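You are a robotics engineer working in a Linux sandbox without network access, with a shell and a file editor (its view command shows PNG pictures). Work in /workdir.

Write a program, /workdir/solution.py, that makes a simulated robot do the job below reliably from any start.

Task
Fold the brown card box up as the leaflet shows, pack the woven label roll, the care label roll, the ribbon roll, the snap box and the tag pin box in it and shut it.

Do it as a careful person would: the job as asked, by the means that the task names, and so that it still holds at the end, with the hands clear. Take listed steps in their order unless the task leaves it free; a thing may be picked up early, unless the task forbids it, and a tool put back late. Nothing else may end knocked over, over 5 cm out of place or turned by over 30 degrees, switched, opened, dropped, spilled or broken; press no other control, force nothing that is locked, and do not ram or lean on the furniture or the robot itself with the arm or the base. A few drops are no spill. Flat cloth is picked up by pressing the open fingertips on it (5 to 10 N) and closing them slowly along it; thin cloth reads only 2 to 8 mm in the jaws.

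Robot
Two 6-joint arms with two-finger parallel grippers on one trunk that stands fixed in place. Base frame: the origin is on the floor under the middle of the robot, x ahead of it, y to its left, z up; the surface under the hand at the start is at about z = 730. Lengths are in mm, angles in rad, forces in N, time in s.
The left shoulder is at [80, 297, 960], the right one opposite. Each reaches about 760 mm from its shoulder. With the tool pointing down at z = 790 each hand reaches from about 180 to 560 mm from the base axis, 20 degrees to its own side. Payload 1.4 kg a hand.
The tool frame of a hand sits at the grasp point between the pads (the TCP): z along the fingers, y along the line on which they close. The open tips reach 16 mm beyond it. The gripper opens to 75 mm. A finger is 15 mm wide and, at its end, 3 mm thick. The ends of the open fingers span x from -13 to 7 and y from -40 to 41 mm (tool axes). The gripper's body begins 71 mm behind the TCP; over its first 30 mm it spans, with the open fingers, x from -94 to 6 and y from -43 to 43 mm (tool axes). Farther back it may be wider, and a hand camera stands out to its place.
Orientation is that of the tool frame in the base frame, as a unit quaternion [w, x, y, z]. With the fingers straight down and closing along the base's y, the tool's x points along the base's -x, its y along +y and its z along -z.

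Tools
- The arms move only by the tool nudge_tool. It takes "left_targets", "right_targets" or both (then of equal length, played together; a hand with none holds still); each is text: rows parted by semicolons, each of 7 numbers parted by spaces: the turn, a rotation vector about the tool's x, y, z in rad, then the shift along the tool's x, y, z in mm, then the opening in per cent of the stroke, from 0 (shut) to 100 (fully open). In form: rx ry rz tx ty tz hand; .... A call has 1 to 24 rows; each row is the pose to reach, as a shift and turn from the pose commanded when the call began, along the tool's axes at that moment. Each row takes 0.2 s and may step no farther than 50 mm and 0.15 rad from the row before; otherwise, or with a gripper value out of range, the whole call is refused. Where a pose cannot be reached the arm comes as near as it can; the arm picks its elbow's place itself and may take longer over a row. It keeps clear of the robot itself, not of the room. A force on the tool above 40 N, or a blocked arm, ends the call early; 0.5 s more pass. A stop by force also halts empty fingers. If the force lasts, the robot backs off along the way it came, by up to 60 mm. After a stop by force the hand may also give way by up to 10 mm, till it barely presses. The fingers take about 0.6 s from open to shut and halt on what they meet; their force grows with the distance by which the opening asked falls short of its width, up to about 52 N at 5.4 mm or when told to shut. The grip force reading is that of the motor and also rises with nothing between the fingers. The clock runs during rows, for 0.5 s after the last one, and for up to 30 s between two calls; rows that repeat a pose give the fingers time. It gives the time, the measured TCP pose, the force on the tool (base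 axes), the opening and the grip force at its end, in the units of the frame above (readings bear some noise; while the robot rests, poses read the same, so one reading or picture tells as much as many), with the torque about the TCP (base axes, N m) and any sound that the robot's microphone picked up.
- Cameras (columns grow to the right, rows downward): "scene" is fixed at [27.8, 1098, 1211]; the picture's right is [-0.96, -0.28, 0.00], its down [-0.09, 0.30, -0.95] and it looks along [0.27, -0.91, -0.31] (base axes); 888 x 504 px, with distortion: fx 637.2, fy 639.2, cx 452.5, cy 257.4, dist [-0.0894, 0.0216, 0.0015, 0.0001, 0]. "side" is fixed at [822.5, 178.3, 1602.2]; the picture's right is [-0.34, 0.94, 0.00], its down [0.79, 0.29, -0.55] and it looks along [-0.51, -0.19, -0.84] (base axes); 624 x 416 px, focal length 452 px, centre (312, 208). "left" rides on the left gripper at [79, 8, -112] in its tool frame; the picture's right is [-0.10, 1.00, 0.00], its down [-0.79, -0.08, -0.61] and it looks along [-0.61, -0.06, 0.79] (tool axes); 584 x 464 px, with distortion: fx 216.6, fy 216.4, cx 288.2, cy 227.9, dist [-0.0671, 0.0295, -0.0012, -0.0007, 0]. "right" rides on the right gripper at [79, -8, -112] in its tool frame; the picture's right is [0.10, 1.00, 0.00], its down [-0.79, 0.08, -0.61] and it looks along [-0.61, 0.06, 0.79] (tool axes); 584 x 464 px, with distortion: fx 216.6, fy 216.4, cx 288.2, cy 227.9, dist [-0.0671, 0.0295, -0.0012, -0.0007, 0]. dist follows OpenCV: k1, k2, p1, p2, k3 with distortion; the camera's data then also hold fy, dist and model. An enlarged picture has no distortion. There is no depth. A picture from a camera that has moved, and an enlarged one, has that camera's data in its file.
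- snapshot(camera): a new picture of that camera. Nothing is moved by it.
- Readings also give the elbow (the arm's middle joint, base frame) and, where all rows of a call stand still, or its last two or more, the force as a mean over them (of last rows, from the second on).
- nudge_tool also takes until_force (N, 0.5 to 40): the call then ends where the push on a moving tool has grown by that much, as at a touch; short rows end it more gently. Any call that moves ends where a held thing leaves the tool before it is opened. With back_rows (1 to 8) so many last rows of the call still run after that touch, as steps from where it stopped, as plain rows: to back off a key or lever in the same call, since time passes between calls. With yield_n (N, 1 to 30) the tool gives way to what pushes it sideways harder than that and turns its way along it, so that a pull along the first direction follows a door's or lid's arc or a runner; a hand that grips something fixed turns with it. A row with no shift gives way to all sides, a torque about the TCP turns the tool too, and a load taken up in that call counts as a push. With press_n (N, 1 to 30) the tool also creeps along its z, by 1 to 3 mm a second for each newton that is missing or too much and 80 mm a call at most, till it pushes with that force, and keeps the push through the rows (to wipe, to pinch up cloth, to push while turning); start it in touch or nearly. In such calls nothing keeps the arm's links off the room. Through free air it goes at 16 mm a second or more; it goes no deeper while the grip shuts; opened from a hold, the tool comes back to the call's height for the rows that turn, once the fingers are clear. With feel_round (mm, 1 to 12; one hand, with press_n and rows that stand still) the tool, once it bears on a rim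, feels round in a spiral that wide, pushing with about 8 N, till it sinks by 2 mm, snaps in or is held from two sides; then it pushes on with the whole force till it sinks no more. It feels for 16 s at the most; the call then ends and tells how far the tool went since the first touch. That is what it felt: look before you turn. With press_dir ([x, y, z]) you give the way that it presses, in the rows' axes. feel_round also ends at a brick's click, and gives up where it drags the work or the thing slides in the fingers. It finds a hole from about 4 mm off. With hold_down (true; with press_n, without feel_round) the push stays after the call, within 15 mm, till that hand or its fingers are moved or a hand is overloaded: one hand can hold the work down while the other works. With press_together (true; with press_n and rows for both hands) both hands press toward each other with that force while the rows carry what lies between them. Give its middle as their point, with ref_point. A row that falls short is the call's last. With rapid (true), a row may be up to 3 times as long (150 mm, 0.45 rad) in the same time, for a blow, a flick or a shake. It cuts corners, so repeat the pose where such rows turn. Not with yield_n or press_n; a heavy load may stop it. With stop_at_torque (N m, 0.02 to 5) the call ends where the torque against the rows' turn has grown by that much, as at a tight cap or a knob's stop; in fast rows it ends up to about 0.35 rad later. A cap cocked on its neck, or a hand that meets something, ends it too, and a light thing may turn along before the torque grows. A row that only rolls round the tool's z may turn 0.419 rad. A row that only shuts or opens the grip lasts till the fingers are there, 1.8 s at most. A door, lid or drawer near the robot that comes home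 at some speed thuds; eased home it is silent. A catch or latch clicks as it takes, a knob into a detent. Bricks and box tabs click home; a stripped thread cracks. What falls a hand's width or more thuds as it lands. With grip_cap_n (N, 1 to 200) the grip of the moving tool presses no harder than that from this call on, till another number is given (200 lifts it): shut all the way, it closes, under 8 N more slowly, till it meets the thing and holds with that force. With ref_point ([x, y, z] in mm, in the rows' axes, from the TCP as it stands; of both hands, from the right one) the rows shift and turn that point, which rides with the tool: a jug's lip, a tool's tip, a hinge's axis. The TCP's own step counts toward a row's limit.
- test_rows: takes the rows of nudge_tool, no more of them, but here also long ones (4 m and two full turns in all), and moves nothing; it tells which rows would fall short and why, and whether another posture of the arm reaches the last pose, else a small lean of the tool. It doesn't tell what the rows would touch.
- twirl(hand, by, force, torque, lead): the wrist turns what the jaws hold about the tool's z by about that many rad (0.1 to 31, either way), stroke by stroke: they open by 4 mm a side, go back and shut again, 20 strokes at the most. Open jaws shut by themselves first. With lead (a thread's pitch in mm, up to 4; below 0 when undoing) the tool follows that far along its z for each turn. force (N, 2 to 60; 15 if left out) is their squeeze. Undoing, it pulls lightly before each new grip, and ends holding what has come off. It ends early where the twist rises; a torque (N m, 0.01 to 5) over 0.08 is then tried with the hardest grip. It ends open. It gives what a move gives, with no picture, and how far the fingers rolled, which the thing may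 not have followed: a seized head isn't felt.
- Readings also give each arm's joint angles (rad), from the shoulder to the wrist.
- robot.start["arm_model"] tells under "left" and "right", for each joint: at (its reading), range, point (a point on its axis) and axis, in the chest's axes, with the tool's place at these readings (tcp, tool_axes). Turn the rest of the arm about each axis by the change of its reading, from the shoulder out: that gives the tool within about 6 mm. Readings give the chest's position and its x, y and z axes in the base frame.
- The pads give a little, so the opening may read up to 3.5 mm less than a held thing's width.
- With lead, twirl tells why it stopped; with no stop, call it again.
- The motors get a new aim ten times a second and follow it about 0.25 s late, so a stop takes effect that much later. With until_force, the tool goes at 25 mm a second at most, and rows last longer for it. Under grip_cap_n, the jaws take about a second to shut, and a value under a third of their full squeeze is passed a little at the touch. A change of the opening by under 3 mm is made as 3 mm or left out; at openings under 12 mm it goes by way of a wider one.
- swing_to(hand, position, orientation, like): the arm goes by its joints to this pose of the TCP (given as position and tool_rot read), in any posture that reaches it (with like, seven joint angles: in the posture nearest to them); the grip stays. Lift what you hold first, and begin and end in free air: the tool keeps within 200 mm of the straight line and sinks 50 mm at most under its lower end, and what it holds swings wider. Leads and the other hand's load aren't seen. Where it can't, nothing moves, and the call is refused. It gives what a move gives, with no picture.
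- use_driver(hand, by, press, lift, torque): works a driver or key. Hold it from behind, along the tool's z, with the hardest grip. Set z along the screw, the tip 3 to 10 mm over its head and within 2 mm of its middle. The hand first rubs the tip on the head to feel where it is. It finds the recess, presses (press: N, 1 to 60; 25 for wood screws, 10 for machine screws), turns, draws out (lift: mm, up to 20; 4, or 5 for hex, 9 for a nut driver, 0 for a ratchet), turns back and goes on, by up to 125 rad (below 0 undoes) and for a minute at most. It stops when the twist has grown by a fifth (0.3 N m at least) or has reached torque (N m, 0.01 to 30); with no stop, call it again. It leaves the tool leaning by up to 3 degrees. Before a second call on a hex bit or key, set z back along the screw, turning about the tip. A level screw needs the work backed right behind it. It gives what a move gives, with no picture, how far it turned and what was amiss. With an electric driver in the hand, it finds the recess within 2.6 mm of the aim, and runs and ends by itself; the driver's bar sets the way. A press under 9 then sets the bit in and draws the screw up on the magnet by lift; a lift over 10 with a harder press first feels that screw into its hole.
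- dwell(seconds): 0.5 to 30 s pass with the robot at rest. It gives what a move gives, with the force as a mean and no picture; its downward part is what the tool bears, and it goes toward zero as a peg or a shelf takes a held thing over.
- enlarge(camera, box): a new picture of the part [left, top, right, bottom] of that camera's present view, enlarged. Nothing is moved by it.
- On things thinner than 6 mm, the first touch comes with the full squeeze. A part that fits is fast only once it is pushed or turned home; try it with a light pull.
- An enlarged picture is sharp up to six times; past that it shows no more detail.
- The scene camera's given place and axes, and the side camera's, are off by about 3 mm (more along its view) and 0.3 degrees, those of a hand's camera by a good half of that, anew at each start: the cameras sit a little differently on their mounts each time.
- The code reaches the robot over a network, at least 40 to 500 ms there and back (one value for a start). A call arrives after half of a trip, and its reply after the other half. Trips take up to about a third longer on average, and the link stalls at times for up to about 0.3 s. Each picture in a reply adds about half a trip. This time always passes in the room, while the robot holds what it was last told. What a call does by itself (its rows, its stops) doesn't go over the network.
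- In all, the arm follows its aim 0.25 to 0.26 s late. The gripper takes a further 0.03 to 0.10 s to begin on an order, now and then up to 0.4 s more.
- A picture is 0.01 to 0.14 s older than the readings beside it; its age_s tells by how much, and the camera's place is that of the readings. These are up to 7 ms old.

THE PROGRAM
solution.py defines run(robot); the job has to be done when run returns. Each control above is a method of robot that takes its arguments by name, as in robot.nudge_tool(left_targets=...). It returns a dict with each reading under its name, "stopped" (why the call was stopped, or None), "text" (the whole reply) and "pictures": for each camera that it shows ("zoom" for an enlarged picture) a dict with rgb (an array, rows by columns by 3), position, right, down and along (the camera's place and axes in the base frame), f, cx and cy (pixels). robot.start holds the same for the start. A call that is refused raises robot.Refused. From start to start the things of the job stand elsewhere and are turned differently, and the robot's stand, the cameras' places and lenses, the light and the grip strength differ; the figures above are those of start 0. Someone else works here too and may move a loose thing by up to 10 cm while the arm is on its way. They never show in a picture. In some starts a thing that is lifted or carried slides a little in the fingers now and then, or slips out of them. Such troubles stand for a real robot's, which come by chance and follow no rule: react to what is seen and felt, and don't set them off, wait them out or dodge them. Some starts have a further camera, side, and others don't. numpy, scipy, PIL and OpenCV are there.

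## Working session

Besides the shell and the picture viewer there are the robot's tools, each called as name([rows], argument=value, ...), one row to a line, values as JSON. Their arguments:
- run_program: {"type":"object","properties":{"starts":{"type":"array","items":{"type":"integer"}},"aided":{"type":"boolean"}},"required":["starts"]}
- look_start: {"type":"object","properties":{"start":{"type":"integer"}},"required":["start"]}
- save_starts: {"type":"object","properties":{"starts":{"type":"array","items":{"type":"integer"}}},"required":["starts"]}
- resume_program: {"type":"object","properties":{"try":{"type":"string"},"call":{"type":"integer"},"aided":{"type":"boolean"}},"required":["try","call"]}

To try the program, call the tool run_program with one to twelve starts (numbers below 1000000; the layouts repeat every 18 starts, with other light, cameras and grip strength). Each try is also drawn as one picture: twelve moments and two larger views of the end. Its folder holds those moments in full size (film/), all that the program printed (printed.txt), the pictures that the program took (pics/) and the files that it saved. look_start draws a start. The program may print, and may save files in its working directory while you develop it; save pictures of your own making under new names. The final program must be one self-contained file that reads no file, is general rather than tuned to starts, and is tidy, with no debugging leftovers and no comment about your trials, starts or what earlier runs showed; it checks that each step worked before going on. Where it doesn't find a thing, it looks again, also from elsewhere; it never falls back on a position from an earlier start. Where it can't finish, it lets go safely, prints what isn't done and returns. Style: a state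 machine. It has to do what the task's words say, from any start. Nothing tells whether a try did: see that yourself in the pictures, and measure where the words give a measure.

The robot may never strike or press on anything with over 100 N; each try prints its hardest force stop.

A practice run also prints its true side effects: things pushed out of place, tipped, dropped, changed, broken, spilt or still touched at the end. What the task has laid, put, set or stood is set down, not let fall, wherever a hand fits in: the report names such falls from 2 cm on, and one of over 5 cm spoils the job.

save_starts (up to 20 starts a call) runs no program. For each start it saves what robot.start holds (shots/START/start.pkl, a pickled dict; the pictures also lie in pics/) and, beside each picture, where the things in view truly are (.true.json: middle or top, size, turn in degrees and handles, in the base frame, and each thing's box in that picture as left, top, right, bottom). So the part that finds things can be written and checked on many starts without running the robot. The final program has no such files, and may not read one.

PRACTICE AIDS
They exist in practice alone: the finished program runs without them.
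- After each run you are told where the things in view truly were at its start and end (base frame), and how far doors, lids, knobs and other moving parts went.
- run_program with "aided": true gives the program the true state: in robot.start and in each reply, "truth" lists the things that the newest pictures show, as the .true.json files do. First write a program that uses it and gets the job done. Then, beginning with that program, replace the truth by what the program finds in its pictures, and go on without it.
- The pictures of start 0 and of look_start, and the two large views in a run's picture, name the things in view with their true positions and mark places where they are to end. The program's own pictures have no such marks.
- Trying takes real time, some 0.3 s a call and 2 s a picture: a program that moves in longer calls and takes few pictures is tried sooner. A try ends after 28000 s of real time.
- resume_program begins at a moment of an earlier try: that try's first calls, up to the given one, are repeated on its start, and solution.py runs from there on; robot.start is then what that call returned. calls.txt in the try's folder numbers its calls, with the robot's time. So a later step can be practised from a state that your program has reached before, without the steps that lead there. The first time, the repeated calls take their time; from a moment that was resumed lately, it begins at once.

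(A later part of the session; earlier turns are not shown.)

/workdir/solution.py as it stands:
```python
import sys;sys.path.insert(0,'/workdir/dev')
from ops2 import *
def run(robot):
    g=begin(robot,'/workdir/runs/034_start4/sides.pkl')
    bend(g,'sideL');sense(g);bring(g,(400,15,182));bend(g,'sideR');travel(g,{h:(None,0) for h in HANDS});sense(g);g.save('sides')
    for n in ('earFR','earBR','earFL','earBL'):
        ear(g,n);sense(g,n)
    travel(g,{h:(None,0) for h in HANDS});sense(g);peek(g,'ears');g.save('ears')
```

```bash
cd /workdir && cat dev/core.py && cat dev/ops.py
```

```text
import pickle,time
from vis import *
HANDS=('left','right');OTHER={'left':'right','right':'left'}
TABLE=730.0
HINGES=NAMES[1:]
FRICTION=np.array([7.3,6.5,6.5,14,13.5,13])*1e-3
LOADFRICTION=np.array([2.3,2.3,2.4,10,12,10])*1e-3
BIAS=np.array([0,-2,-4.5,0,1,1])*1e-3
STIFF=np.array([80,80,80,10,10,10.])
SAG=np.array([0,8,0,25,25,10])*1e-3
def unit(v): v=np.asarray(v,float); return v/np.linalg.norm(v)
class Belief:
    """Gaussian estimate of arm errors, camera errors, box pose and crease angles."""
    def __init__(s,start):
        blocks=[('stand',[.004,.015,.004,2,2,3],0),('scene',[.005]*3+[3]*3,0),('side',[.005]*3+[3]*3,0),('box',[100,100,1],0),('lift',[.002,.002,.3],0),('ang',[.3]*14,0)]
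        for h in HANDS: blocks+=[('off'+h,[.012,.015,.015,.03,.035,.025],0),('mount'+h,[.003]*3+[1.5]*3,0),('slack'+h,[.002,.002,.002,.005,.005,.005],0)]
        s.ix={};sd=[]
        for n,d,_ in blocks: s.ix[n]=np.arange(len(sd),len(sd)+len(d));sd+=d
        s.sd0=np.array(sd,float);s.x=np.zeros(len(sd));s.P=np.diag(s.sd0**2)
        s.mount={h:inv(readT(start,h))@camT(start['pictures'][h]) for h in HANDS}
        s.seen={h:None for h in HANDS}
    def reset(s,i,val,sd):
        i=np.atleast_1d(i);s.x[i]=val;s.P[i,:]=0;s.P[:,i]=0;s.P[i,i]=np.square(sd)
    def loosen(s,i,sd): i=np.atleast_1d(i);s.P[i,i]+=np.square(sd)
    def ai(s,n): return s.ix['ang'][HINGES.index(n)]
    def setang(s,n,a,sd): s.reset(s.ai(n),a,sd)
    def ang(s,x=None): return dict(zip(HINGES,(s.x if x is None else x)[s.ix['ang']]))
    def box(s,x=None,flat=True):
        x=s.x if x is None else x;b=x[s.ix['box']];T=T_(Rz(b[2]),[b[0],b[1],TABLE+1.5])
        if flat: return T
        l=x[s.ix['lift']];return T@T_(vr([l[0],l[1],0]),[0,0,l[2]])
    def stand(s,x): P=T_(p=[60,0,960]);return P@expT(x[s.ix['stand']])@inv(P)
    def dq(s,h,q,x,slack):
        T,P,A=chain(h,q);c=(P[4]+T[:3,3])/2
        return x[s.ix['off'+h]]+SAG*(np.cross(c-P,[0,0,-1.])*A).sum(1)/300+(x[s.ix['slack'+h]] if slack else 0)
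    def hand(s,h,q,x=None,slack=False):
        x=s.x if x is None else x
        return s.stand(x)@fk(h,q+s.dq(h,q,x,slack))
    def motor(s,h,T):
        q=ik(h,inv(s.stand(s.x))@T)
        return None if q is None else q-s.dq(h,q,s.x,False)
    def cam(s,p,x=None):
        x=s.x if x is None else x;c=p['camera']
        if c in HANDS: return s.hand(c,p['q'],x,True)@s.mount[c]@expT(x[s.ix['mount'+c]])
        return camT(p)@expT(x[s.ix[c]])
    def take(s,p,c):
        p=dict(p);p['camera']=c
        if c in HANDS:
            p['q']=ik(c,camT(p)@inv(s.mount[c]))
            if s.seen[c] is None or np.abs(p['q']-s.seen[c]).max()>.004:
                i=s.ix['slack'+c];s.reset(i,0,s.sd0[i])
            s.seen[c]=p['q']
        return p
    def view(s,p,x=None): return inv(s.cam(p,x))@s.box(x,False)
    def jacobian(s,p,x,k,P,n):
        V=s.view(p,x);ang=s.ang(x);F=frames(ang);Xb=place(F,k,P);X=app(V,Xb);u=proj(p,X)
        G=np.stack([((proj(p,X+.05*e)-u)*n).sum(1)/.05 for e in np.eye(3)],1)
        J=np.zeros((len(k),len(x)));c=p['camera'];Vi=inv(V);Gt=np.c_[np.cross(X,G),G]
        for b in ['box','lift']+(['stand','off'+c,'mount'+c,'slack'+c] if c in HANDS else [c]):
            for i in s.ix[b]:
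                y=x.copy();y[i]+=1e-5;D=s.view(p,y)@Vi
                J[:,i]=Gt@np.r_[D[2,1],D[0,2],D[1,0],D[:3,3]]/1e-5
        Gb=G@V[:3,:3]
        for j,nm in enumerate(HINGES):
            m=np.isin(k,MOVES[nm])
            if m.any():
                _,pt,ax,_=PANELS[nm];a=F[nm][:3,:3]@np.r_[ax,0];o=app(F[nm],[*pt,0])
                J[m,s.ix['ang'][j]]=(np.cross(a,Xb[m]-o)*Gb[m]).sum(1)*np.pi/180
        return u,J
    def fit(s,pics,Ls=(30,20,13,8,5,4,3),x0=None,commit=True):
        for p in pics: prep(p)
        x=(s.x if x0 is None else x0).copy();I0=np.linalg.inv(s.P);A=I0;good=tot=0
        for L in Ls:
            obs=[];tot=0
            for p in pics:
                k,P,u,nr,wt=silhouette(p,s.view(p,x),s.ang(x))
                if len(k)<6: continue
                d,ok,vis=search(p,u,nr,L);tot+=vis.sum()
                if ok.sum()>3: obs.append((p,k[ok],P[ok],nr[ok],(u+nr*d[:,None])[ok],wt[ok]))
            for it in range(2):
                A=I0.copy();g=I0@(x-s.x);good=0
                for p,k,P,n,tg,wt in obs:
                    u,J=s.jacobian(p,x,k,P,n);r=((u-tg)*n).sum(1);r0=r.copy();dx=np.zeros(len(x))
                    sc=max(.8,L/(2.5+2*it));w=wt/(1+(r/sc)**2)**2/(sc*sc*4)
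                    A+=J.T@(J*w[:,None]);g+=J.T@(w*r);good+=(np.abs(r)<1.5).sum()
                x=x-np.linalg.solve(A,g)
        if commit: s.x=x;P=np.linalg.inv(A);s.P=(P+P.T)/2
        return good/max(tot,1),good,x
def _moves():
    M={}
    for n in NAMES:
        a=n
        while a!='floor': M.setdefault(a,[]).append(NAMES.index(n));a=PANELS[a][0]
    return M
MOVES=_moves()

def gravity(h,q):
    T,P,A=chain(h,q);G=np.zeros(6)
    for c,m,n in zip([(P[1]+P[2])/2,(P[2]+P[3])/2,(P[3]+P[4])/2,app(T,[-30,0,-105])],(1.3,1.0,.45,.9),(2,3,4,6)):
        G[:n]+=(np.cross(c-P[:n],[0,0,-9.81*m])*A[:n]).sum(1)/1000
    return G
def wrench(f): return np.zeros(6) if f is None else np.r_[f,np.zeros(6-len(f))]
class Short(Exception): pass
class Rig:
    def __init__(s,robot,state=None):
        s.robot=robot;s.r=robot.start;s.log=[]
        if state is None:
            s.B=Belief(robot.start);s.cmd={h:readT(s.r,h) for h in HANDS};s.grip={h:100. for h in HANDS}
            s.sgn={h:np.zeros(6) for h in HANDS};s.des={h:s.q(h) for h in HANDS};s.push={h:np.zeros(3) for h in HANDS};s.n=0
        else: s.__dict__.update(state)
    def save(s,name):
        pickle.dump({k:v for k,v in s.__dict__.items() if k not in('robot','r','log')},open(name+'.pkl','wb'));print('SAVED',name,'call',s.n)
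    def call(s,f,**k):
        s.n+=1;r=getattr(s.robot,f)(**k)
        if 'left_position' in r: s.r=r
        return r
    def q(s,h):
        q=ik(h,readT(s.r,h));q0=readq(s.r,h)
        return q if q is not None and np.abs(q-q0).max()<.004 else q0
    def pose(s,h): return s.B.hand(h,s.q(h))
    def aim(s,h): return s.B.hand(h,s.des[h])
    def pic(s,c): return s.B.take(s.call('snapshot',camera=c)['pictures'][c],c)
    def zoom(s,c,box): return s.B.take(s.call('enlarge',camera=c,box=[int(v) for v in box])['pictures']['zoom'],c)
    def send(s,poses,grips,**kw):
        n=len(next(iter(poses.values())));rows={h:[] for h in poses};gs={h:[] for h in poses};prev={h:s.cmd[h] for h in poses}
        for i in range(n):
            m=1
            for h in poses:
                D=inv(prev[h])@poses[h][i];m=max(m,int(np.ceil(max(np.linalg.norm(D[:3,3])/49,np.linalg.norm(rv(D[:3,:3]))/.147))))
            for h in poses:
                rows[h]+=[interp(prev[h],poses[h][i],(j+1)/m) for j in range(m)];gs[h]+=[grips[h][i]]*m;prev[h]=poses[h][i]
        n=len(next(iter(rows.values())));nc=-(-n//24);cut=[round(n*i/nc) for i in range(nc+1)]
        for a,b in zip(cut,cut[1:]):
            r=s.call('nudge_tool',**{h+'_targets':rowtext(s.cmd[h],rows[h][a:b],gs[h][a:b]) for h in rows},**kw)
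            for h in rows: s.cmd[h]=rows[h][b-1];s.grip[h]=gs[h][b-1]
            odd=[l for l in r['text'].split('\n') if not l.startswith(('stops so far','left_','right_','t:','chest','left joints','right joints'))]
            if odd: print('   !',s.n,odd)
            if r['stopped']:
                for h in rows: print('   ',h,r[h+'_contact_force'],r[h+'_ft_torque'],'q',s.q(h).round(2).tolist(),'cmd',[ik(h,T).round(2).tolist() for T in rows[h][a:a+3]])
                for h in rows: s.cmd[h]=readT(r,h);s.des[h]=s.q(h);s.push[h]=np.zeros(6);s.sgn[h]=np.zeros(6)
            if r['stopped'] or any('out of reach' in k for k in r): raise Short(str(odd))
        return r
    def command(s,h,q,push,most=.24):
        w=wrench(push);J=jac(h,q);tau=J[:3].T@w[:3]/1000+J[3:].T@w[3:]
        tau*=min(1,most/max(1e-9,np.abs(tau/STIFF).max()))
        qc=q+(FRICTION+LOADFRICTION*np.abs(tau-gravity(h,q)))*s.sgn[h]+BIAS+tau/STIFF
        return fk(h,np.clip(qc,LO+.002,HI-.002))
    def play(s,paths,hold=0,**kw):
        """paths: hand -> list of (motor angles, push, grip)"""
        n=max(len(p) for p in paths.values())+hold;poses={};grips={}
        for h,p in paths.items():
            p=p+[p[-1]]*(n-len(p));poses[h]=[];grips[h]=[];prev=s.des[h]
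            for i,(q,f,g) in enumerate(p):
                s.sgn[h]=np.clip(s.sgn[h]+(q-prev)/.003,-1,1);prev=q
                poses[h].append(s.command(h,q,f,.17 if i==n-1 else .26));grips[h].append(g)
            s.des[h]=prev;s.push[h]=f
        return s.send(poses,grips,**kw)
    def line(s,h,way,speed=150,turn=.6):
        """way: list of T or (T,push[,grip]); straight legs"""
        out=[];A=s.aim(h);f0=wrench(s.push[h]);g=s.grip[h]
        for w in way:
            w=w if isinstance(w,tuple) else (w,)
            T=w[0];f=wrench(w[1] if len(w)>1 else None);g=w[2] if len(w)>2 else g
            D=inv(A)@T;n=int(max(1,np.ceil(max(np.linalg.norm(D[:3,3])/speed*5,np.linalg.norm(rv(D[:3,:3]))/turn*5,np.linalg.norm(f-f0)/7)-1e-6)))
            for i in range(n):
                q=s.B.motor(h,interp(A,T,(i+1)/n))
                if margin(q)<0: raise Short('%s unreachable %s %s'%(h,T[:3,3].round(),q))
                out.append((q,f0+(f-f0)*(i+1)/n,g))
            A=T;f0=f
        return out
    def move(s,h,way,speed=150,turn=.6,hold=0,**kw): return s.play({h:s.line(h,way,speed,turn)},hold,**kw)
    def joints(s,h,T,grip=None):
        q1=s.B.motor(h,T);q0=s.des[h]
        if margin(q1)<0: raise Short('%s unreachable %s %s'%(h,T[:3,3].round(),q1))
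        D=inv(fk(h,q0))@fk(h,q1)
        n=int(np.ceil(max(1,np.abs(q1-q0).max()/.12,np.linalg.norm(D[:3,3])/40,np.linalg.norm(rv(D[:3,:3]))/.12)))
        return [(q0+(q1-q0)*(i+1)/n,np.zeros(3),s.grip[h] if grip is None else grip) for i in range(n)]
    def settle(s,h,tol=1.5,tries=3):
        extra=np.zeros(6)
        for i in range(tries):
            q=s.q(h);e=s.des[h]-q;err=np.linalg.norm(jac(h,q)[:3]@e)
            if err<tol: break
            sg=np.clip(e/.003,-1,1);extra=np.where(sg*s.sgn[h]>.5,extra+.8*e,0);s.sgn[h]=sg
            s.send({h:[s.command(h,s.des[h]+extra,s.push[h])]*2},{h:[s.grip[h]]*2})
        return np.linalg.norm((s.aim(h)-s.pose(h))[:3,3])
def tool(tip,z,x):
    """pose with the fingertips at tip, pointing along z, tool x nearest to x"""
    z=unit(z);x=unit(np.asarray(x,float)-z*(z@np.asarray(x,float)));return T_(np.stack([x,np.cross(z,x),z],1),np.asarray(tip,float)-16*z)
def tip(T): return T[:3,3]+16*T[:3,2]
def truth(r):
    o={}
    for t in r.get('truth') or []:
        n=t['name']
        if n[15:] in TRUE: o[TRUE[n[15:]]]=t['now']
        elif n=='brown card box': o['box']=t['centre']+[t['yaw'],t['tilt']]
    return o
def initbox(g):
    T=boxT(g.robot.start['truth']);g.B.reset(g.B.ix['box'],[T[0,3],T[1,3],np.arctan2(T[1,0],T[0,0])],[3,3,.02])
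from xp import *
from plan import *
PRESS=22
def inframe(H,p,z,n,w,sx):
    """pose whose one finger has its inner tip edge at p and its pad facing n"""
    z=unit(z);n=unit(np.asarray(n,float)-z*(z@np.asarray(n,float)));y=sx*n
    return H@T_(np.stack([np.cross(y,z),y,z],1),np.asarray(p,float)+n*w/2-16*z)
def lean(B,h,p,out,side,roll):
    """tool rotation at base point p: tilted out / sideways (tangents), rolled from the arm's natural roll"""
    r=unit(np.r_[p[0]-60,p[1]+SGN[h]*300,0]);t=np.cross(UP,r)
    return tool(p,out*r+side*t-UP,-np.cos(roll)*r-np.sin(roll)*t)
def raised(T,d): T=T.copy();T[2,3]+=d;return T
def backed(T,d): return T@T_(p=[0,0,-d])
def key(way,w): return (way[0],w,way[1])
def holders(g,spots,obst,hands=HANDS,counter=np.zeros(3)):
    B=g.B;out={h:[] for h in HANDS}
    for h in hands:
        c=[]
        for p,o,sd,ro in product(spots,(0,.25,.5),SGN[h]*np.array([-.25,0,.25,.5]),(-1.3,-.65,0,.65,1.3)):
            T=lean(B,h,app(B.box(),[*p,1.5]),o,sd,ro);c.append((8*abs(o)+8*abs(sd)+abs(ro),[(T,0,at(T,tip(T),counter-PRESS*UP)),(T,0,at(T,tip(T),-PRESS*UP)),(raised(T,65),0)],T))
        out[h]=ranked(B,h,c,obst)
    return out
def clear(g,paths,obst):
    n=max(len(p) for p in paths.values());S={}
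    for h in HANDS:
        p=paths.get(h) or [(g.des[h],0,g.grip[h])];S[h]=np.array([balls(h,q,gr*.75) for q,_,gr in p+p[-1:]*(n-len(p))])
        if h in paths:
            C=S[h]
            if shelfgap(C).min()<3 or (C[...,2]-RADII).min()<TABLE+20: return False
            if len(obst) and (cdist(C.reshape(-1,3),obst).min(1).reshape(C.shape[:2])-RADII).min()<5: return False
    return min(armgap([a],[b]) for a,b in zip(S['left'],S['right']))>15
def leg(h,qs,grip):
    out=[]
    for q0,q1 in zip(qs,qs[1:]):
        D=inv(fk(h,q0))@fk(h,q1);n=int(np.ceil(max(1,np.abs(q1-q0).max()/.13,np.linalg.norm(D[:3,3])/42,np.linalg.norm(rv(D[:3,:3]))/.13)))
        out+=[(q0+(q1-q0)*(i+1)/n,np.zeros(3),grip) for i in range(n)]
    return out
PARK={h:ik(h,tool([290,-SGN[h]*340,950],[0,0,-1],[-1,0,0])) for h in HANDS}
def travel(g,goals):
    """goals: hand -> (pose or None for the parking place, grip)"""
    obst=standing(g.B);routes={}
    for h,(T,gr) in goals.items():
        q0=g.des[h];q1=PARK[h] if T is None else g.B.motor(h,T);R=[[q0,q1]]
        for z in (830,890,970):
            v=[ik(h,raised(fk(h,q),max(0,z-fk(h,q)[2,3]))) for q in (q0,q1)]
            v=[q for q in v if margin(q)>0];R.append([q0]+v+[q1])
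        R+=[[q0,PARK[h],q1],[q0]+v[:1]+[PARK[h]]+v[-1:]+[q1]]
        routes[h]=[leg(h,r,gr) for r in R]
    hs=list(routes)
    for combo in sorted(product(*routes.values()),key=lambda c:max(map(len,c))):
        for wait in [None]+(hs if len(hs)>1 else []):
            p=dict(zip(hs,combo))
            if wait: p[wait]=[(g.des[wait],np.zeros(3),g.grip[wait])]*(len(p[OTHER[wait]])*2//3)+p[wait]
            if clear(g,p,obst): return g.play(p)
    print('   no clear route');return g.play({h:r[-1] for h,r in routes.items()})
def hold(g,h,T,counter=(0,0,0)):
    return [(raised(T,3),None,0),(T,None,0),(T,at(T,tip(T),np.array([0,0,-PRESS])+counter),0)]
def unhold(g,h):
    T=g.aim(h);return [(T,[0,0,-2]),raised(T,8),raised(T,65)]

def look(g,hs,moved=3,tag='look'):
    B=g.B;B.loosen(B.ix['box'],[moved,moved,moved/150]);i=B.ix['lift'];B.reset(i,0,B.sd0[i])
    for h in hs: g.move(h,[g.aim(h)])
    R=[g.call('snapshot',camera=h) for h in hs];q=B.fit([B.take(r['pictures'][h],h) for r,h in zip(R,hs)],Ls=(20,13,8,5,4,3))
    t=truth(R[-1]);b=B.x[B.ix['box']];a=B.ang()
    if 'box' in t: print(tag,'%.2f %d'%q[:2],'box err',(b[:2]-t['box'][:2]).round(1),round((np.degrees(b[2])-t['box'][3]+180)%360-180,1),{k:round(a[k]-v) for k,v in t.items() if k!='box' and abs(a[k]-v)>3})
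def follow(g,h,steps,extra=None,tol=3,most=14,tries=3,speed=40,tag=''):
    """steps: lists of (pose, contact point, force, grip). After each list the force is corrected by the lag of the contact point."""
    extra=np.zeros(3) if extra is None else extra
    for n,step in enumerate(steps):
        for i in range(tries if n==len(steps)-1 else 2):
            def force(f): f=f+extra;hz=np.hypot(*f[:2]);return np.r_[f[:2]*min(1,most/max(hz,1e-6)),np.clip(f[2],-24,10)]
            g.move(h,[(T,at(T,p,force(f)),gr) for T,p,f,gr in (step if i==0 else step[-1:])],speed=speed)
            T,p,f,gr=step[-1];e=p-app(g.pose(h)@inv(T),p);q=g.q(h);_,P,A=chain(h,q);J=np.cross(A,p-P).T
            extra=force(f)-f+.8*np.linalg.solve(J/STIFF@J.T/1000,np.clip(e,-18,18));show(g,h,'%s%d.%d e%s F%s'%(tag,n,i,e.round(),force(f).round(1)))
            if np.linalg.norm(e)<(tol if n==len(steps)-1 else 9): break
    return e,extra
def approach(g,h,T,grip,k=None,Tk=None,up=55):
    travel(g,{h:(raised(T,up),grip),OTHER[h]:(None if k is None else raised(Tk,65),0)})
CREASE={'sideL':(45.2,127,(-25,0,25),158),'sideR':(45.2,127,(-25,0,25),158),'wingL':(36.5,110,None,165),'wingR':(36.5,110,None,165),'flap':(36.7,174,(-55,-25,0,25,55),165)}
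def crease(g,name,hands=HANDS,spots=None):
    B=g.B;H=hinge(g,name);L,length,along,final=CREASE[name];lift=2*length/L;d=min(26,68-L);r=L-10
    if along is None: along=[np.sign(H[:3,1]@B.box()[:3,1])*s for s in(-2,13,28)]
    pinch=lift/.7*1.8;shove=pinch*.25;pivot=8 if name=='flap' else 12
    def anchor(c,t,w,f=0,gr=0,z=1.5,sh=0):
        s,lat,sx=c;t=np.radians(t);z+=6*abs(lat);T=inframe(H,[-d,s,z],[np.sin(t),lat,-np.cos(t)],[1,0,0],w,sx)
        F=H[:3,:3]@[-shove*(gr==0)*(f>0),0,-f]
        return (T,at(T,app(H,[-d+sh*w,s+6*np.sign(lat),0]),F),gr)
    def spot(c,x,z,f=0,fz=0):
        s,lat,sx=c;return inframe(H,[x,s,z+6*abs(lat)],[-.12,lat,-1],[-1,0,0],75,-sx),app(H,[x,s,z]),H[:3,:3]@[-f,0,fz],100
    def loaded(T,p,f,gr): return (T,at(T,p,f),gr)
    push=lambda *a:loaded(*spot(*a))
    def arc(c,a):
        a=np.radians(a);co,si=np.cos(a),np.sin(a)
        if a<np.pi/2: return spot(c,L*co+1.5*si,min(L*si-8,r),lift*(1.15-.2*si),.36*lift*co)
        return spot(c,r*co+1.5*si,r*si-1.5*co,lift*.95*si,lift*1.1*co)
    obst=standing(B);work=[]
    for h in hands:
        work+=ranked(B,h,[(110*c[1]**2+abs(c[0])/20,[key(anchor(c,-2,75,PRESS,sh=.2),75),key(anchor(c,12,62,PRESS),62),key(push(c,L,0,lift),75),key(loaded(*arc(c,100)),75),key(loaded(*arc(c,final)),75),(push(c,10,85)[0],75)],c) for c in product(along,(-.45,-.3,-.15,0,.15,.3,.45),(1,-1))],obst,2)
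    work.sort(key=lambda o:-o[0])
    if spots is None: spots=[app(inv(B.box())@H,[-x,y,0])[:2] for x in(95,135) for y in(-48,48)] if name!='flap' else [(x,y) for x in(-55,0,55) for y in (130,160)]
    sc,w,o,gap=pair(work,holders(g,spots,obst,[OTHER[h] for h in hands],H[:3,0]*lift*.5));h,c,k,Th=w[2],w[3],o[2],o[3]
    print(name,h,c,'score %.0f %.0f gap %.0f'%(w[4],o[4],gap),app(inv(B.box()),tip(Th)).round(),Th[:3,2].round(2))
    approach(g,h,anchor(c,-2.3,75)[0],100);look(g,[h]);H=hinge(g,name)
    g.move(h,[anchor(c,-2.3,75,gr=100,z=10)],speed=80)
    g.move(h,[anchor(c,-2.3,75,gr=100)]+[anchor(c,-2.3,75,PRESS,100,sh=.4)]*2+[anchor(c,-2.3,d+L,PRESS,sh=.25)]*5,speed=40,grip_cap_n=pinch)
    w=g.r[h+'_gripper_width'];d=float(np.clip(w-L,15,38))
    way=[anchor(c,t,d+L-t/5,PRESS) for t in np.linspace(-2.3,pivot,7)[1:]];f=way[-1]
    g.move(h,way+[f],turn=.3,speed=60);show(g,h,'pivot')
    g.move(h,[(f[0],f[1],100),(f[0],f[1]/2,100),anchor(c,pivot,75,5,100),anchor(c,pivot,75,0,100,z=10),push(c,L+10,16)],turn=.3,speed=60)
    travel(g,{k:(raised(Th,65),0)})
    g.play({h:g.line(h,[push(c,L+8,6),push(c,L+8,0,0,-1)],speed=50),k:g.line(k,hold(g,k,Th),speed=80)},hold=1)
    way=[push(c,L,0,lift*1.1)]+[loaded(*arc(c,a)) for a in range(15,76,5)]
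    g.play({h:g.line(h,way,speed=30),k:g.line(k,[hold(g,k,Th,H[:3,0]*lift*.5)[-1]])});show(g,h,'pushed')
    marks=[75,95,115,final] if final<140 else [75,95,120,145,final]
    follow(g,h,[[arc(c,a) for a in np.linspace(a0,a1,4)[1:]] for a0,a1 in zip(marks,marks[1:])])
    if final>140: g.move(h,[push(c,-r,5,0,-2.2*lift)],hold=4)
    else: g.move(h,[(g.aim(h),g.push[h])],hold=4)
    show(g,h,'held')
    g.move(h,[push(c,-r*.6,r),push(c,0,L+8),push(c,10,L+14),push(c,10,85)],speed=80);g.move(k,unhold(g,k))
    B.setang(name,.6*(final-12),6);show(g,h,'rest')

def fingerhull(depth):
    return np.array([[x,y*(2+.14*dd),-dd] for dd in (0,depth) for x in (6,-6-.85*dd) for y in (1,-1)])
def ear(g,name,hands=HANDS,final=140):
    B=g.B;H=hinge(g,name);r=38 if 'F' in name else 33
    def spot(R,a,f=0,gap=0):
        a=np.radians(a);d=H[:3,:3]@[np.cos(a),0,np.sin(a)];n=H[:3,:3]@[-np.sin(a),0,np.cos(a)]
        p=H[:3,3]+r*d-n*((fingerhull(20)@R.T@n).max()+1.5+gap);T=T_(R,p-16*R[:,2])
        return T,p,n*f,0
    def P(*a,**k): T,p,f,gr=spot(*a,**k);return (T,at(T,p,f),gr)
    obst=standing(B,skip=[name]);work=[];mid=app(H,[25,0,25])
    for h in hands:
        c=[]
        for o,sd,ro in product((0,.25,.5),(-.3,0,.3),(-1.6,-1.1,-.55,0,.55,1.1,1.6)):
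            R=lean(B,h,mid,o,sd,ro)[:3,:3];slope=max(0,-(R[:,0]@H[:3,2]),R[:,0]@H[:3,0])
            c.append((10*o+10*abs(sd)+8*slope,[(P(R,0,gap=10)[0],0),(P(R,70)[0],0),key(P(R,final,2.5),0),(raised(P(R,0,gap=10)[0],55),0)],R))
        work+=ranked(B,h,c,obst)
    work.sort(key=lambda o:-o[0]);sx=1 if name[-1]=='R' else -1;sy=-1 if 'F' in name else 1
    sc,w,o,gap=pair(work,holders(g,[(-sx*x,-sy*y) for x in(0,40) for y in(0,35)],standing(B),[OTHER[h] for h in hands]));h,R,k,Th=w[2],w[3],o[2],o[3]
    print(name,h,R[:,0].round(2),R[:,2].round(2),'score %.0f %.0f gap %.0f'%(w[4],o[4],gap),app(inv(B.box()),tip(Th)).round(),Th[:3,2].round(2))
    approach(g,h,P(R,0,gap=10)[0],0,k,Th);look(g,[h]);H=hinge(g,name)
    g.play({h:g.line(h,[P(R,0,gap=10)],speed=80),k:g.line(k,hold(g,k,Th),speed=80)})
    follow(g,h,[[spot(R,a,2) for a in np.linspace(a0,a1,n)] for a0,a1,n in ((0,100,10),(110,final,4))],tol=5,speed=50,most=6)
    T=P(R,60)[0];g.move(h,[P(R,115,1),P(R,90),T,raised(T,55)],speed=80);g.move(k,unhold(g,k))
    B.setang(name,.6*(final-12),8);show(g,h,'rest')

def front(g,hands=HANDS):
    B=g.B;H=hinge(g,'front');R=95.5
    def spot(c,x,z,f=0,fz=0,w=0,t=-8):
        s,lat,sx=c;t=np.radians(t)
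        return inframe(H,[x,s,z+6*abs(lat)],[np.sin(t),lat,-np.cos(t)],[1,0,0],w,sx),app(H,[x,s,z]),H[:3,:3]@[-f,0,fz],w/.75
    def loaded(T,p,f,gr): return (T,at(T,p,f),gr)
    push=lambda *a,**k:loaded(*spot(*a,**k))
    def rise(c,a):
        f=np.interp(a,[0,20,45,90],[8,8,5.5,4.5]);fz=np.interp(a,[0,8,20,35],[0,1.5,1,0]);dz=np.interp(a,[15,50],[0,10]);a=np.radians(a)
        return spot(c,R*np.cos(a)+2,R*np.sin(a)-dz,f,fz)
    def over(c,b,w=0):
        t=np.interp(b,[90,180],[-8,0]);b=np.radians(b);return spot(c,-2+37*np.cos(b)+3*np.sin(b),48+37*np.sin(b),8*np.sin(b),9*np.cos(b),w,t)
    obst=standing(B);work=[]
    for h in hands:
        work+=ranked(B,h,[(110*c[1]**2+abs(c[0])/20,[key(push(c,R,0,8),0),key(loaded(*over(c,100)),0),key(push(c,-36,20,2,-18,38,0),38)],c) for c in product((-20,0,20),(-.3,-.15,0,.15,.3),(1,-1))],obst)
    work.sort(key=lambda o:-o[0])
    sc,w,o,gap=pair(work,holders(g,[(x,y) for x in(-40,0,40) for y in(15,40)],obst,[OTHER[h] for h in hands],H[:3,0]*4));h,c,k,Th=w[2],w[3],o[2],o[3]
    print('front',h,c,'score %.0f %.0f gap %.0f'%(w[4],o[4],gap),app(inv(B.box()),tip(Th)).round(),Th[:3,2].round(2))
    approach(g,h,push(c,R+10,0)[0],0,k,Th);look(g,[h]);H=hinge(g,'front')
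    g.play({h:g.line(h,[push(c,R+10,8),push(c,R+10,0,0,-2)],speed=60),k:g.line(k,hold(g,k,Th),speed=80)},hold=1)
    g.play({h:g.line(h,[push(c,R+2,0,4,-2),push(c,R+2,0,8,-1)],speed=30),k:g.line(k,[hold(g,k,Th,H[:3,0]*4)[-1]])},hold=1);show(g,h,'touch')
    for a0,a1 in((0,9),(9,18),(18,36),(36,60),(60,84)):
        g.move(h,[loaded(*rise(c,a)) for a in np.arange(a0+3,a1+1,3)],speed=30);t=show(g,h,'rise%d'%a1)
    if t['front']<30: return
    e,ex=follow(g,h,[[over(c,b) for b in bs] for bs in((95,105,115),(125,135,145))],tries=2,tol=6,tag='over')
    e,ex=follow(g,h,[[over(c,145,w) for w in(15,30,45)]+[over(c,b,45) for b in(160,170,180)]],ex,tries=2,tol=6,tag='flat')
    e,ex=follow(g,h,[[spot(c,-37,38,1,-12,40,0)],[spot(c,-34,28,1,-13,37,0),spot(c,-32,18,1,-14,35,0)]],ex*[0,0,1],tol=5,most=5,tag='down')
    g.move(h,[push(c,-32+x,16,2,-12,35-x,0) for x in(6,12,18,24)]+[(push(c,-8,15,2,-8,10,0)[:2])+(0,)]*4,grip_cap_n=200);show(g,h,'shut')
    g.move(h,[push(c,-18,15,0,0,30,0)]*3+[push(c,-18,90,0,0,30,0)],speed=80);g.move(k,unhold(g,k));show(g,h,'rest')
```

```bash
cd /workdir && cat dev/plan.py && cat dev/xp.py && cat dev/dry.py && cat dev/log.sh
```

```text
from core import *
from itertools import product
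from scipy.spatial.distance import cdist
UP=np.array([0,0,1.])
FINGER=np.array([[0,0,11,5],[-3,1,0,9],[-8,2,-14,12],[-8,4,-32,14],[-30,4,-28,13],[-8,8,-48,17],[-40,8,-48,18],[-72,8,-52,17]],float)
PALM=np.array([[x,y,-70,20] for x in(-78,-55,-32,-8) for y in(-24,0,24)]+[[-44,0,z,30] for z in(-100,-120,-140,-166,-185)]+[[88,0,-122,18]]+[[x,0,-122,8] for x in(0,18,36,54,70)],float)
RADII=np.r_[FINGER[:,3],FINGER[:,3],PALM[:,3],[30]*3,[32]*3,25,[32]*9]
TIPS=np.r_[0:5,8:13]
GUARD=RADII+np.r_[[-10]*16,[-5]*3,[-14]*9,-14,-8,2,2,5,-8,[-3]*5,0,0,6,0,3,1,7,[0]*9]
def balls(h,q,w=0):
    T,P,A=chain(h,q);x0=SGN[h]*A[4];f=FINGER[:,:3]+[0,w/2,0]
    return np.r_[app(T,np.r_[f,f*[1,-1,1],PALM[:,:3]]),P[4]-np.outer([30,45,65],x0),P[3]+np.outer([0,-20,20],A[3]),[(P[3]+P[4])/2-x0*40],P[2]+np.outer(np.linspace(0,.9,9),P[3]-P[2])]
def shelfgap(C): return np.maximum(C[...,0]-170,C[...,2]-875)-RADII
def armgap(A,B,R=RADII):
    n=len(RADII);return (cdist(np.reshape(A,(-1,3)),np.reshape(B,(-1,3))).reshape(len(A),n,len(B),n).min((0,2))-R[:,None]-R).min()
def _grid():
    k=[];P=[]
    for i,n in enumerate(NAMES):
        O=np.array(PANELS[n][3],np.float32);lo,hi=O.min(0),O.max(0)
        G=[p for p in product(*[np.linspace(a,b,int((b-a)/12)+2) for a,b in zip(lo,hi)]) if cv2.pointPolygonTest(O,p,True)>-1]
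        k+=[i]*len(G);P+=G
    return np.array(k),np.c_[P,np.zeros(len(P))]
GRID=_grid()
def standing(B,ang=None,skip=()):
    P=place(frames(B.ang() if ang is None else ang),*GRID);m=(P[:,2]>6)&~np.isin(GRID[0],[NAMES.index(n) for n in skip])
    return app(B.box(),P[m])
def rate(B,h,keys,obst=None,alone=0):
    """score (about mm of slack) and spheres (true, commanded) of key poses (T,opening mm[,wrench])"""
    sc=25;S=[];K=[]
    for T,w,*f in keys:
        q=B.motor(h,T);m=margin(q)
        if m<.03: return -99,None
        C=balls(h,q,w);S.append(C);K.append(C);far=np.ones(len(C),bool);far[TIPS]=False
        if f:
            J=jac(h,q);qc=q+(J[:3].T@f[0][:3]/1000+J[3:].T@f[0][3:])/STIFF;K[-1]=balls(h,qc,w)
            sc=min(sc,margin(qc)*100,shelfgap(K[-1]).min(),(.27-np.abs(qc-q).max())*300)
        sc=min(sc,(m-.05)*100,(q[2]-.5)*60,shelfgap(C).min()-5,(C[:,2]-RADII-TABLE)[far].min()-3)
        if obst is not None and len(obst): sc=min(sc,(cdist(C[far],obst).min(1)-RADII[far]).min()*1.5)
    return sc,(np.array(S[alone:]),np.array(K[alone:]))
def ranked(B,h,cands,obst=None,alone=0):
    """cands: (cost, keys, data) -> best first (score, spheres, hand, data)"""
    out=[]
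    for cost,keys,data in cands:
        sc,S=rate(B,h,keys,obst,alone)
        if S is not None: out.append((sc-cost,S,h,data,sc))
    return sorted(out,key=lambda o:-o[0])
def pair(workers,holders):
    best=None
    for w in workers[:12]:
        for o in holders[OTHER[w[2]]]:
            base=w[0]+.5*o[0]
            if best and base<=best[0]: break
            gap=min(armgap(w[1][0],o[1][0])+4,armgap(w[1][1],o[1][1],GUARD));sc=base-max(0,30-gap)*.5-max(0,18-gap)*3
            if best is None or sc>best[0]: best=(sc,w,o,gap)
    if best is None: raise Short('no way to place both hands')
    return best
from core import *
np.set_printoptions(precision=1,suppress=True,linewidth=200)
def calib(g):
    B=g.B;initbox(g)
    for c in ('scene','left','right','side'): B.fit([B.take(g.robot.start['pictures'][c],c)])
    c=B.box()[:3,3]
    for h in HANDS:
        s=-SGN[h];o=OTHER[h]
        g.play({o:g.joints(o,tool([300,-s*330,900],[0,0,-1],[-1,0,0]),0)})
        for p,z,x in [([20,s*60,110],[0,0,-1],[-1,0,0]),([60,s*20,80],[.3,-.4*s,-1],[-1,.6*s,0]),([20,-20*s,70],[.4,0,-1],[-.5,s,0])]:
            g.play({h:g.joints(h,tool(c+p,z,x),0)},hold=1);B.fit([g.pic(h)])
    g.play({'right':g.joints('right',tool([300,-330,900],[0,0,-1],[-1,0,0]),0)})
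def bt(g,p,z,x): return g.B.box()@tool(p,z,x)
def bv(g,v): return g.B.box()[:3,:3]@np.asarray(v,float)
def btip(g,h): return app(inv(g.B.box()),tip(g.pose(h)))
def peek(g,tag='',cam='side',at=(0,0,20),w=330,hs=HANDS):
    p=g.robot.start['pictures'].get(cam) if not hasattr(g,'cams') else g.cams[cam]
    X=app(inv(camT(p))@g.B.box(),[at]);u=proj(p,X)[0];r=w/2*p['f']/X[0,2];H,W=p['rgb'].shape[:2]
    z=g.call('enlarge',camera=cam,box=[int(max(0,u[0]-r)),int(max(0,u[1]-r/1.5)),int(min(W-1,u[0]+r)),int(min(H-1,u[1]+r/1.5))])
    t=truth(z);g.k=getattr(g,'k',0)+1
    im=z['pictures']['zoom']['rgb'][...,::-1].copy();cv2.imwrite('k%02d_%s.jpg'%(g.k,tag),cv2.convertScaleAbs(im,alpha=1.15))
    print(g.k,tag,{k:v for k,v in t.items() if k=='box' or abs(v)>1.5},*[(h[0],btip(g,h).round(1).tolist(),g.r[h+'_contact_force']) for h in hs])
    return t
def begin(robot,f=None):
    g=Rig(robot,pickle.load(open(f,'rb')) if f else None)
    if not f: g.cams={c:dict(p) for c,p in robot.start['pictures'].items()}
    g.k=0
    return g
def pad(g,p,z,n,w,sx=1):
    """pose whose finger has its inner tip edge at p (box frame), pad facing n; w opening mm; sx picks the roll"""
    z=unit(z);n=unit(np.asarray(n,float)-z*(z@np.asarray(n,float)));y=sx*n
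    return g.B.box()@T_(np.stack([np.cross(y,z),y,z],1),np.asarray(p,float)+n*w/2-16*z)
def padtip(g,h,sx=1):
    return app(inv(g.B.box())@g.pose(h),[0,-sx*g.r[h+'_gripper_width']/2,16])
def hpeek(g,h,tag,box=(150,130,430,330)):
    z=g.call('enlarge',camera=h,box=list(box));g.k+=1;t=truth(z)
    cv2.imwrite('k%02d_%s.jpg'%(g.k,tag),cv2.convertScaleAbs(z['pictures']['zoom']['rgb'][...,::-1].copy(),alpha=1.15));return t
def at(T,p,f):
    """wrench about the TCP of T for force f applied at base point p"""
    return np.r_[f,np.cross((np.asarray(p)-T[:3,3])/1000,f)]
def bp(g,p): return app(g.B.box(),p)
def show(g,h,tag,pic=False,cam=None):
    if cam: t=peek(g,tag,cam=cam,hs=[h]);return t
    if pic: t=hpeek(g,h,tag,(110,110,450,360))
    else: t=truth(g.call('enlarge',camera='side',box=[150,100,620,400]))
    r=g.r;old=getattr(g,'old',{});g.old=t
    print(tag,{k:v for k,v in t.items() if k not in old or np.abs(np.subtract(v,old[k])).max()>.4},padtip(g,h,1).round(1),padtip(g,h,-1).round(1),r[h+'_contact_force'],r[h+'_gripper_width'],r[h+'_grip_force'])
    return t
def sync(g,t):
    b=t['box'];g.B.reset(g.B.ix['box'],[b[0],b[1],np.radians(b[3])],[1,1,.01])
    for k,v in t.items():
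        if k!='box': g.B.setang(k,v,1)


def foldup(g,h,h0,u,L,sx,lat=0,over=20,cycles=7,name='',F=27,cap=14,tm=18,until=200):
    u=np.r_[u,0.];v=np.cross([0,0,1.],u);h0=np.r_[h0,0.]
    def P(d,t,w,f=0,gr=None,z=1.5,sh=0):
        t=np.radians(t);p=h0-d*u+[0,0,z];T=pad(g,p,np.sin(t)*u+lat*v-[0,0,np.cos(t)],u,w,sx)
        return (T,at(T,bp(g,p+sh*w*u),[0,0,-f]),w/.75 if gr is None else gr)
    def width(d,t,e):
        for a in np.radians(np.arange(0,130)):
            x,z=d+L*np.cos(a),L*np.sin(a)-3;c,s=np.cos(np.radians(t)),np.sin(np.radians(t))
            if z*c-x*s>=e: return x*c+z*s
        return d
    a0=0;w0=75;t0=-2.3
    for c in range(cycles):
        hz=L*np.cos(np.radians(a0));d=min(28,75-hz-7);last=a0>=38
        if c==0: g.play({h:g.joints(h,P(d,t0,w0,z=60)[0],w0/.75)})
        g.move(h,[P(d,t0,w0,z=10)],speed=60)
        g.move(h,[P(d,t0,w0)]+[P(d,t0,w0,F,sh=.1)]*2+[P(d,t0,d+hz,F,0,sh=.1)]*5,speed=40,grip_cap_n=cap);show(g,h,'pinch%d'%c)
        e=L*np.sin(np.radians(a0));t=over if last else tm;d=g.r[h+'_gripper_width']-hz
        way=[P(d,x,width(d,x,e),F,0) for x in np.linspace(t0,t,9)[1:]];way+=way[-1:]*2
        if last: way+=[P(d,t,d*np.cos(np.radians(t))+3,F,0)]*7
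        w=55 if last else 75;f=way[-1]
        g.move(h,way+[(f[0],f[1],w/.75),(f[0],f[1]/2,w/.75),P(d,t,w,5),P(d,t,w,z=8)],turn=.3,speed=60)
        if last: g.move(h,[P(d+10,t,55,z=60)])
        t=show(g,h,'rest%d'%c);a0=t.get(name,a0+20);sync(g,t)
        if last or a0<1 or a0>until: break
    return t

def hinge(g,name,ang=None):
    """frame of a crease in the base frame: x outward along the parent, y along the crease, z the parent's inner normal"""
    par,p,a,P=PANELS[name];F=frames(g.B.ang() if ang is None else ang)[par];a=np.r_[a,0.];u=np.cross([0,0,1.],a)
    P=np.c_[np.array(P,float),np.zeros(len(P))];p=np.r_[p,0.];on=P[np.abs((P-p)@u)<.1]
    return g.B.box()@F@T_(np.stack([u,-a,[0,0,1.]],1),on.mean(0))
def face(H,a,r,s=0,lat=0,sx=1,off=0):
    """jaws astride a panel at a degrees, TCP r from the crease"""
    a=np.radians(a);d=np.array([np.cos(a),0,np.sin(a)]);n=np.array([-np.sin(a),0,np.cos(a)])
    z=-unit(d+[0,lat,0]);y=sx*n
    return H@T_(np.stack([np.cross(y,z),y,z],1),r*d+[0,s,0]+off*n)
def park(g,h):
    T=g.aim(h).copy();T[2,3]+=70;g.move(h,[T])
    g.play({h:g.joints(h,tool([300,-SGN[h]*330,900],[0,0,-1],[-1,0,0]))})
"""dry run: python3 dev/dry.py START  (kinematics only, no physics, no fits)"""
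import sys,os,json,glob,runpy,pickle
sys.path.insert(0,'/workdir/dev')
import core
from core import *
class Fake:
    class Refused(Exception): pass
    def __init__(s,n):
        s.start=pickle.load(open(f'/workdir/shots/{n}/start.pkl','rb'))
        s.start['truth']=sum([json.load(open(f))['things'] for f in glob.glob(f'/workdir/shots/{n}/pics/*.true.json')],[])
        s.T={h:readT(s.start,h) for h in HANDS};s.g={h:75 for h in HANDS};s.t=0
    def rep(s):
        r={'stopped':None,'text':'t: 0','t':s.t,'truth':s.start['truth'],'pictures':{}}
        for h in HANDS:
            q=ik(h,s.T[h]);q=np.zeros(6) if q is None else q
            r.update({h+'_position':s.T[h][:3,3].tolist(),h+'_tool_rot':quat(s.T[h][:3,:3]),h+'_joint angles':np.insert(q,2,0).tolist(),h+'_contact_force':[0,0,0],h+'_ft_torque':[0,0,0],h+'_grip_force':0,h+'_gripper_width':s.g[h]})
        return r
    def nudge_tool(s,**k):
        for h in HANDS:
            if h+'_targets' in k:
                R=[np.array(x.split(),float) for x in k[h+'_targets'].split(';')];assert len(R)<=24
                s.T[h]=s.T[h]@expT(R[-1][:6]);s.g[h]=R[-1][6]*.75 or max(3,s.g[h]-8)
        return s.rep()
    def dwell(s,**k): return s.rep()
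    def test_rows(s,**k): return {'text':''}
    def snapshot(s,camera): return {'pictures':{camera:dict(s.start['pictures'][camera])},'truth':s.start['truth']}
    def enlarge(s,camera,box): return {'pictures':{'zoom':dict(s.start['pictures'][camera])},'truth':s.start['truth']}
core.Belief.fit=lambda s,*a,**k:(1,100,s.x)
_cmd=core.Rig.command
core.Rig.command=lambda s,h,q,push,most=0:fk(h,q)
import xp
def _sync(g,t): pass
xp.sync=_sync
core.Rig.settle=lambda s,*a,**k:0
os.makedirs('/tmp/dry',exist_ok=True);os.chdir('/tmp/dry')
import io,contextlib
f=Fake(int(sys.argv[1]));o=io.StringIO()
_init=core.Rig.__init__
def init(s,robot,state=None):
    _init(s,robot,state)
    if state: f.T=dict(s.cmd);s.r=f.rep()
core.Rig.__init__=init
try:
    with contextlib.redirect_stdout(o): runpy.run_path('/workdir/solution.py')['run'](f)
    print('\n'.join(l for l in o.getvalue().split('\n') if 'score' in l or 'route' in l));print('dry ok')
except Exception:
    import traceback;print(o.getvalue()[-300:]);print(''.join(traceback.format_exc().splitlines(True)[-14:]))
#!/bin/bash
# compact view of the newest run's log
d=$(ls -d /workdir/runs/* | tail -1); sed -E "s/'//g; s/ +/ /g; s/\[ /[/g; s/\.0([],}])/\1/g" $d/printed.txt | cut -c1-${1:-150}
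```

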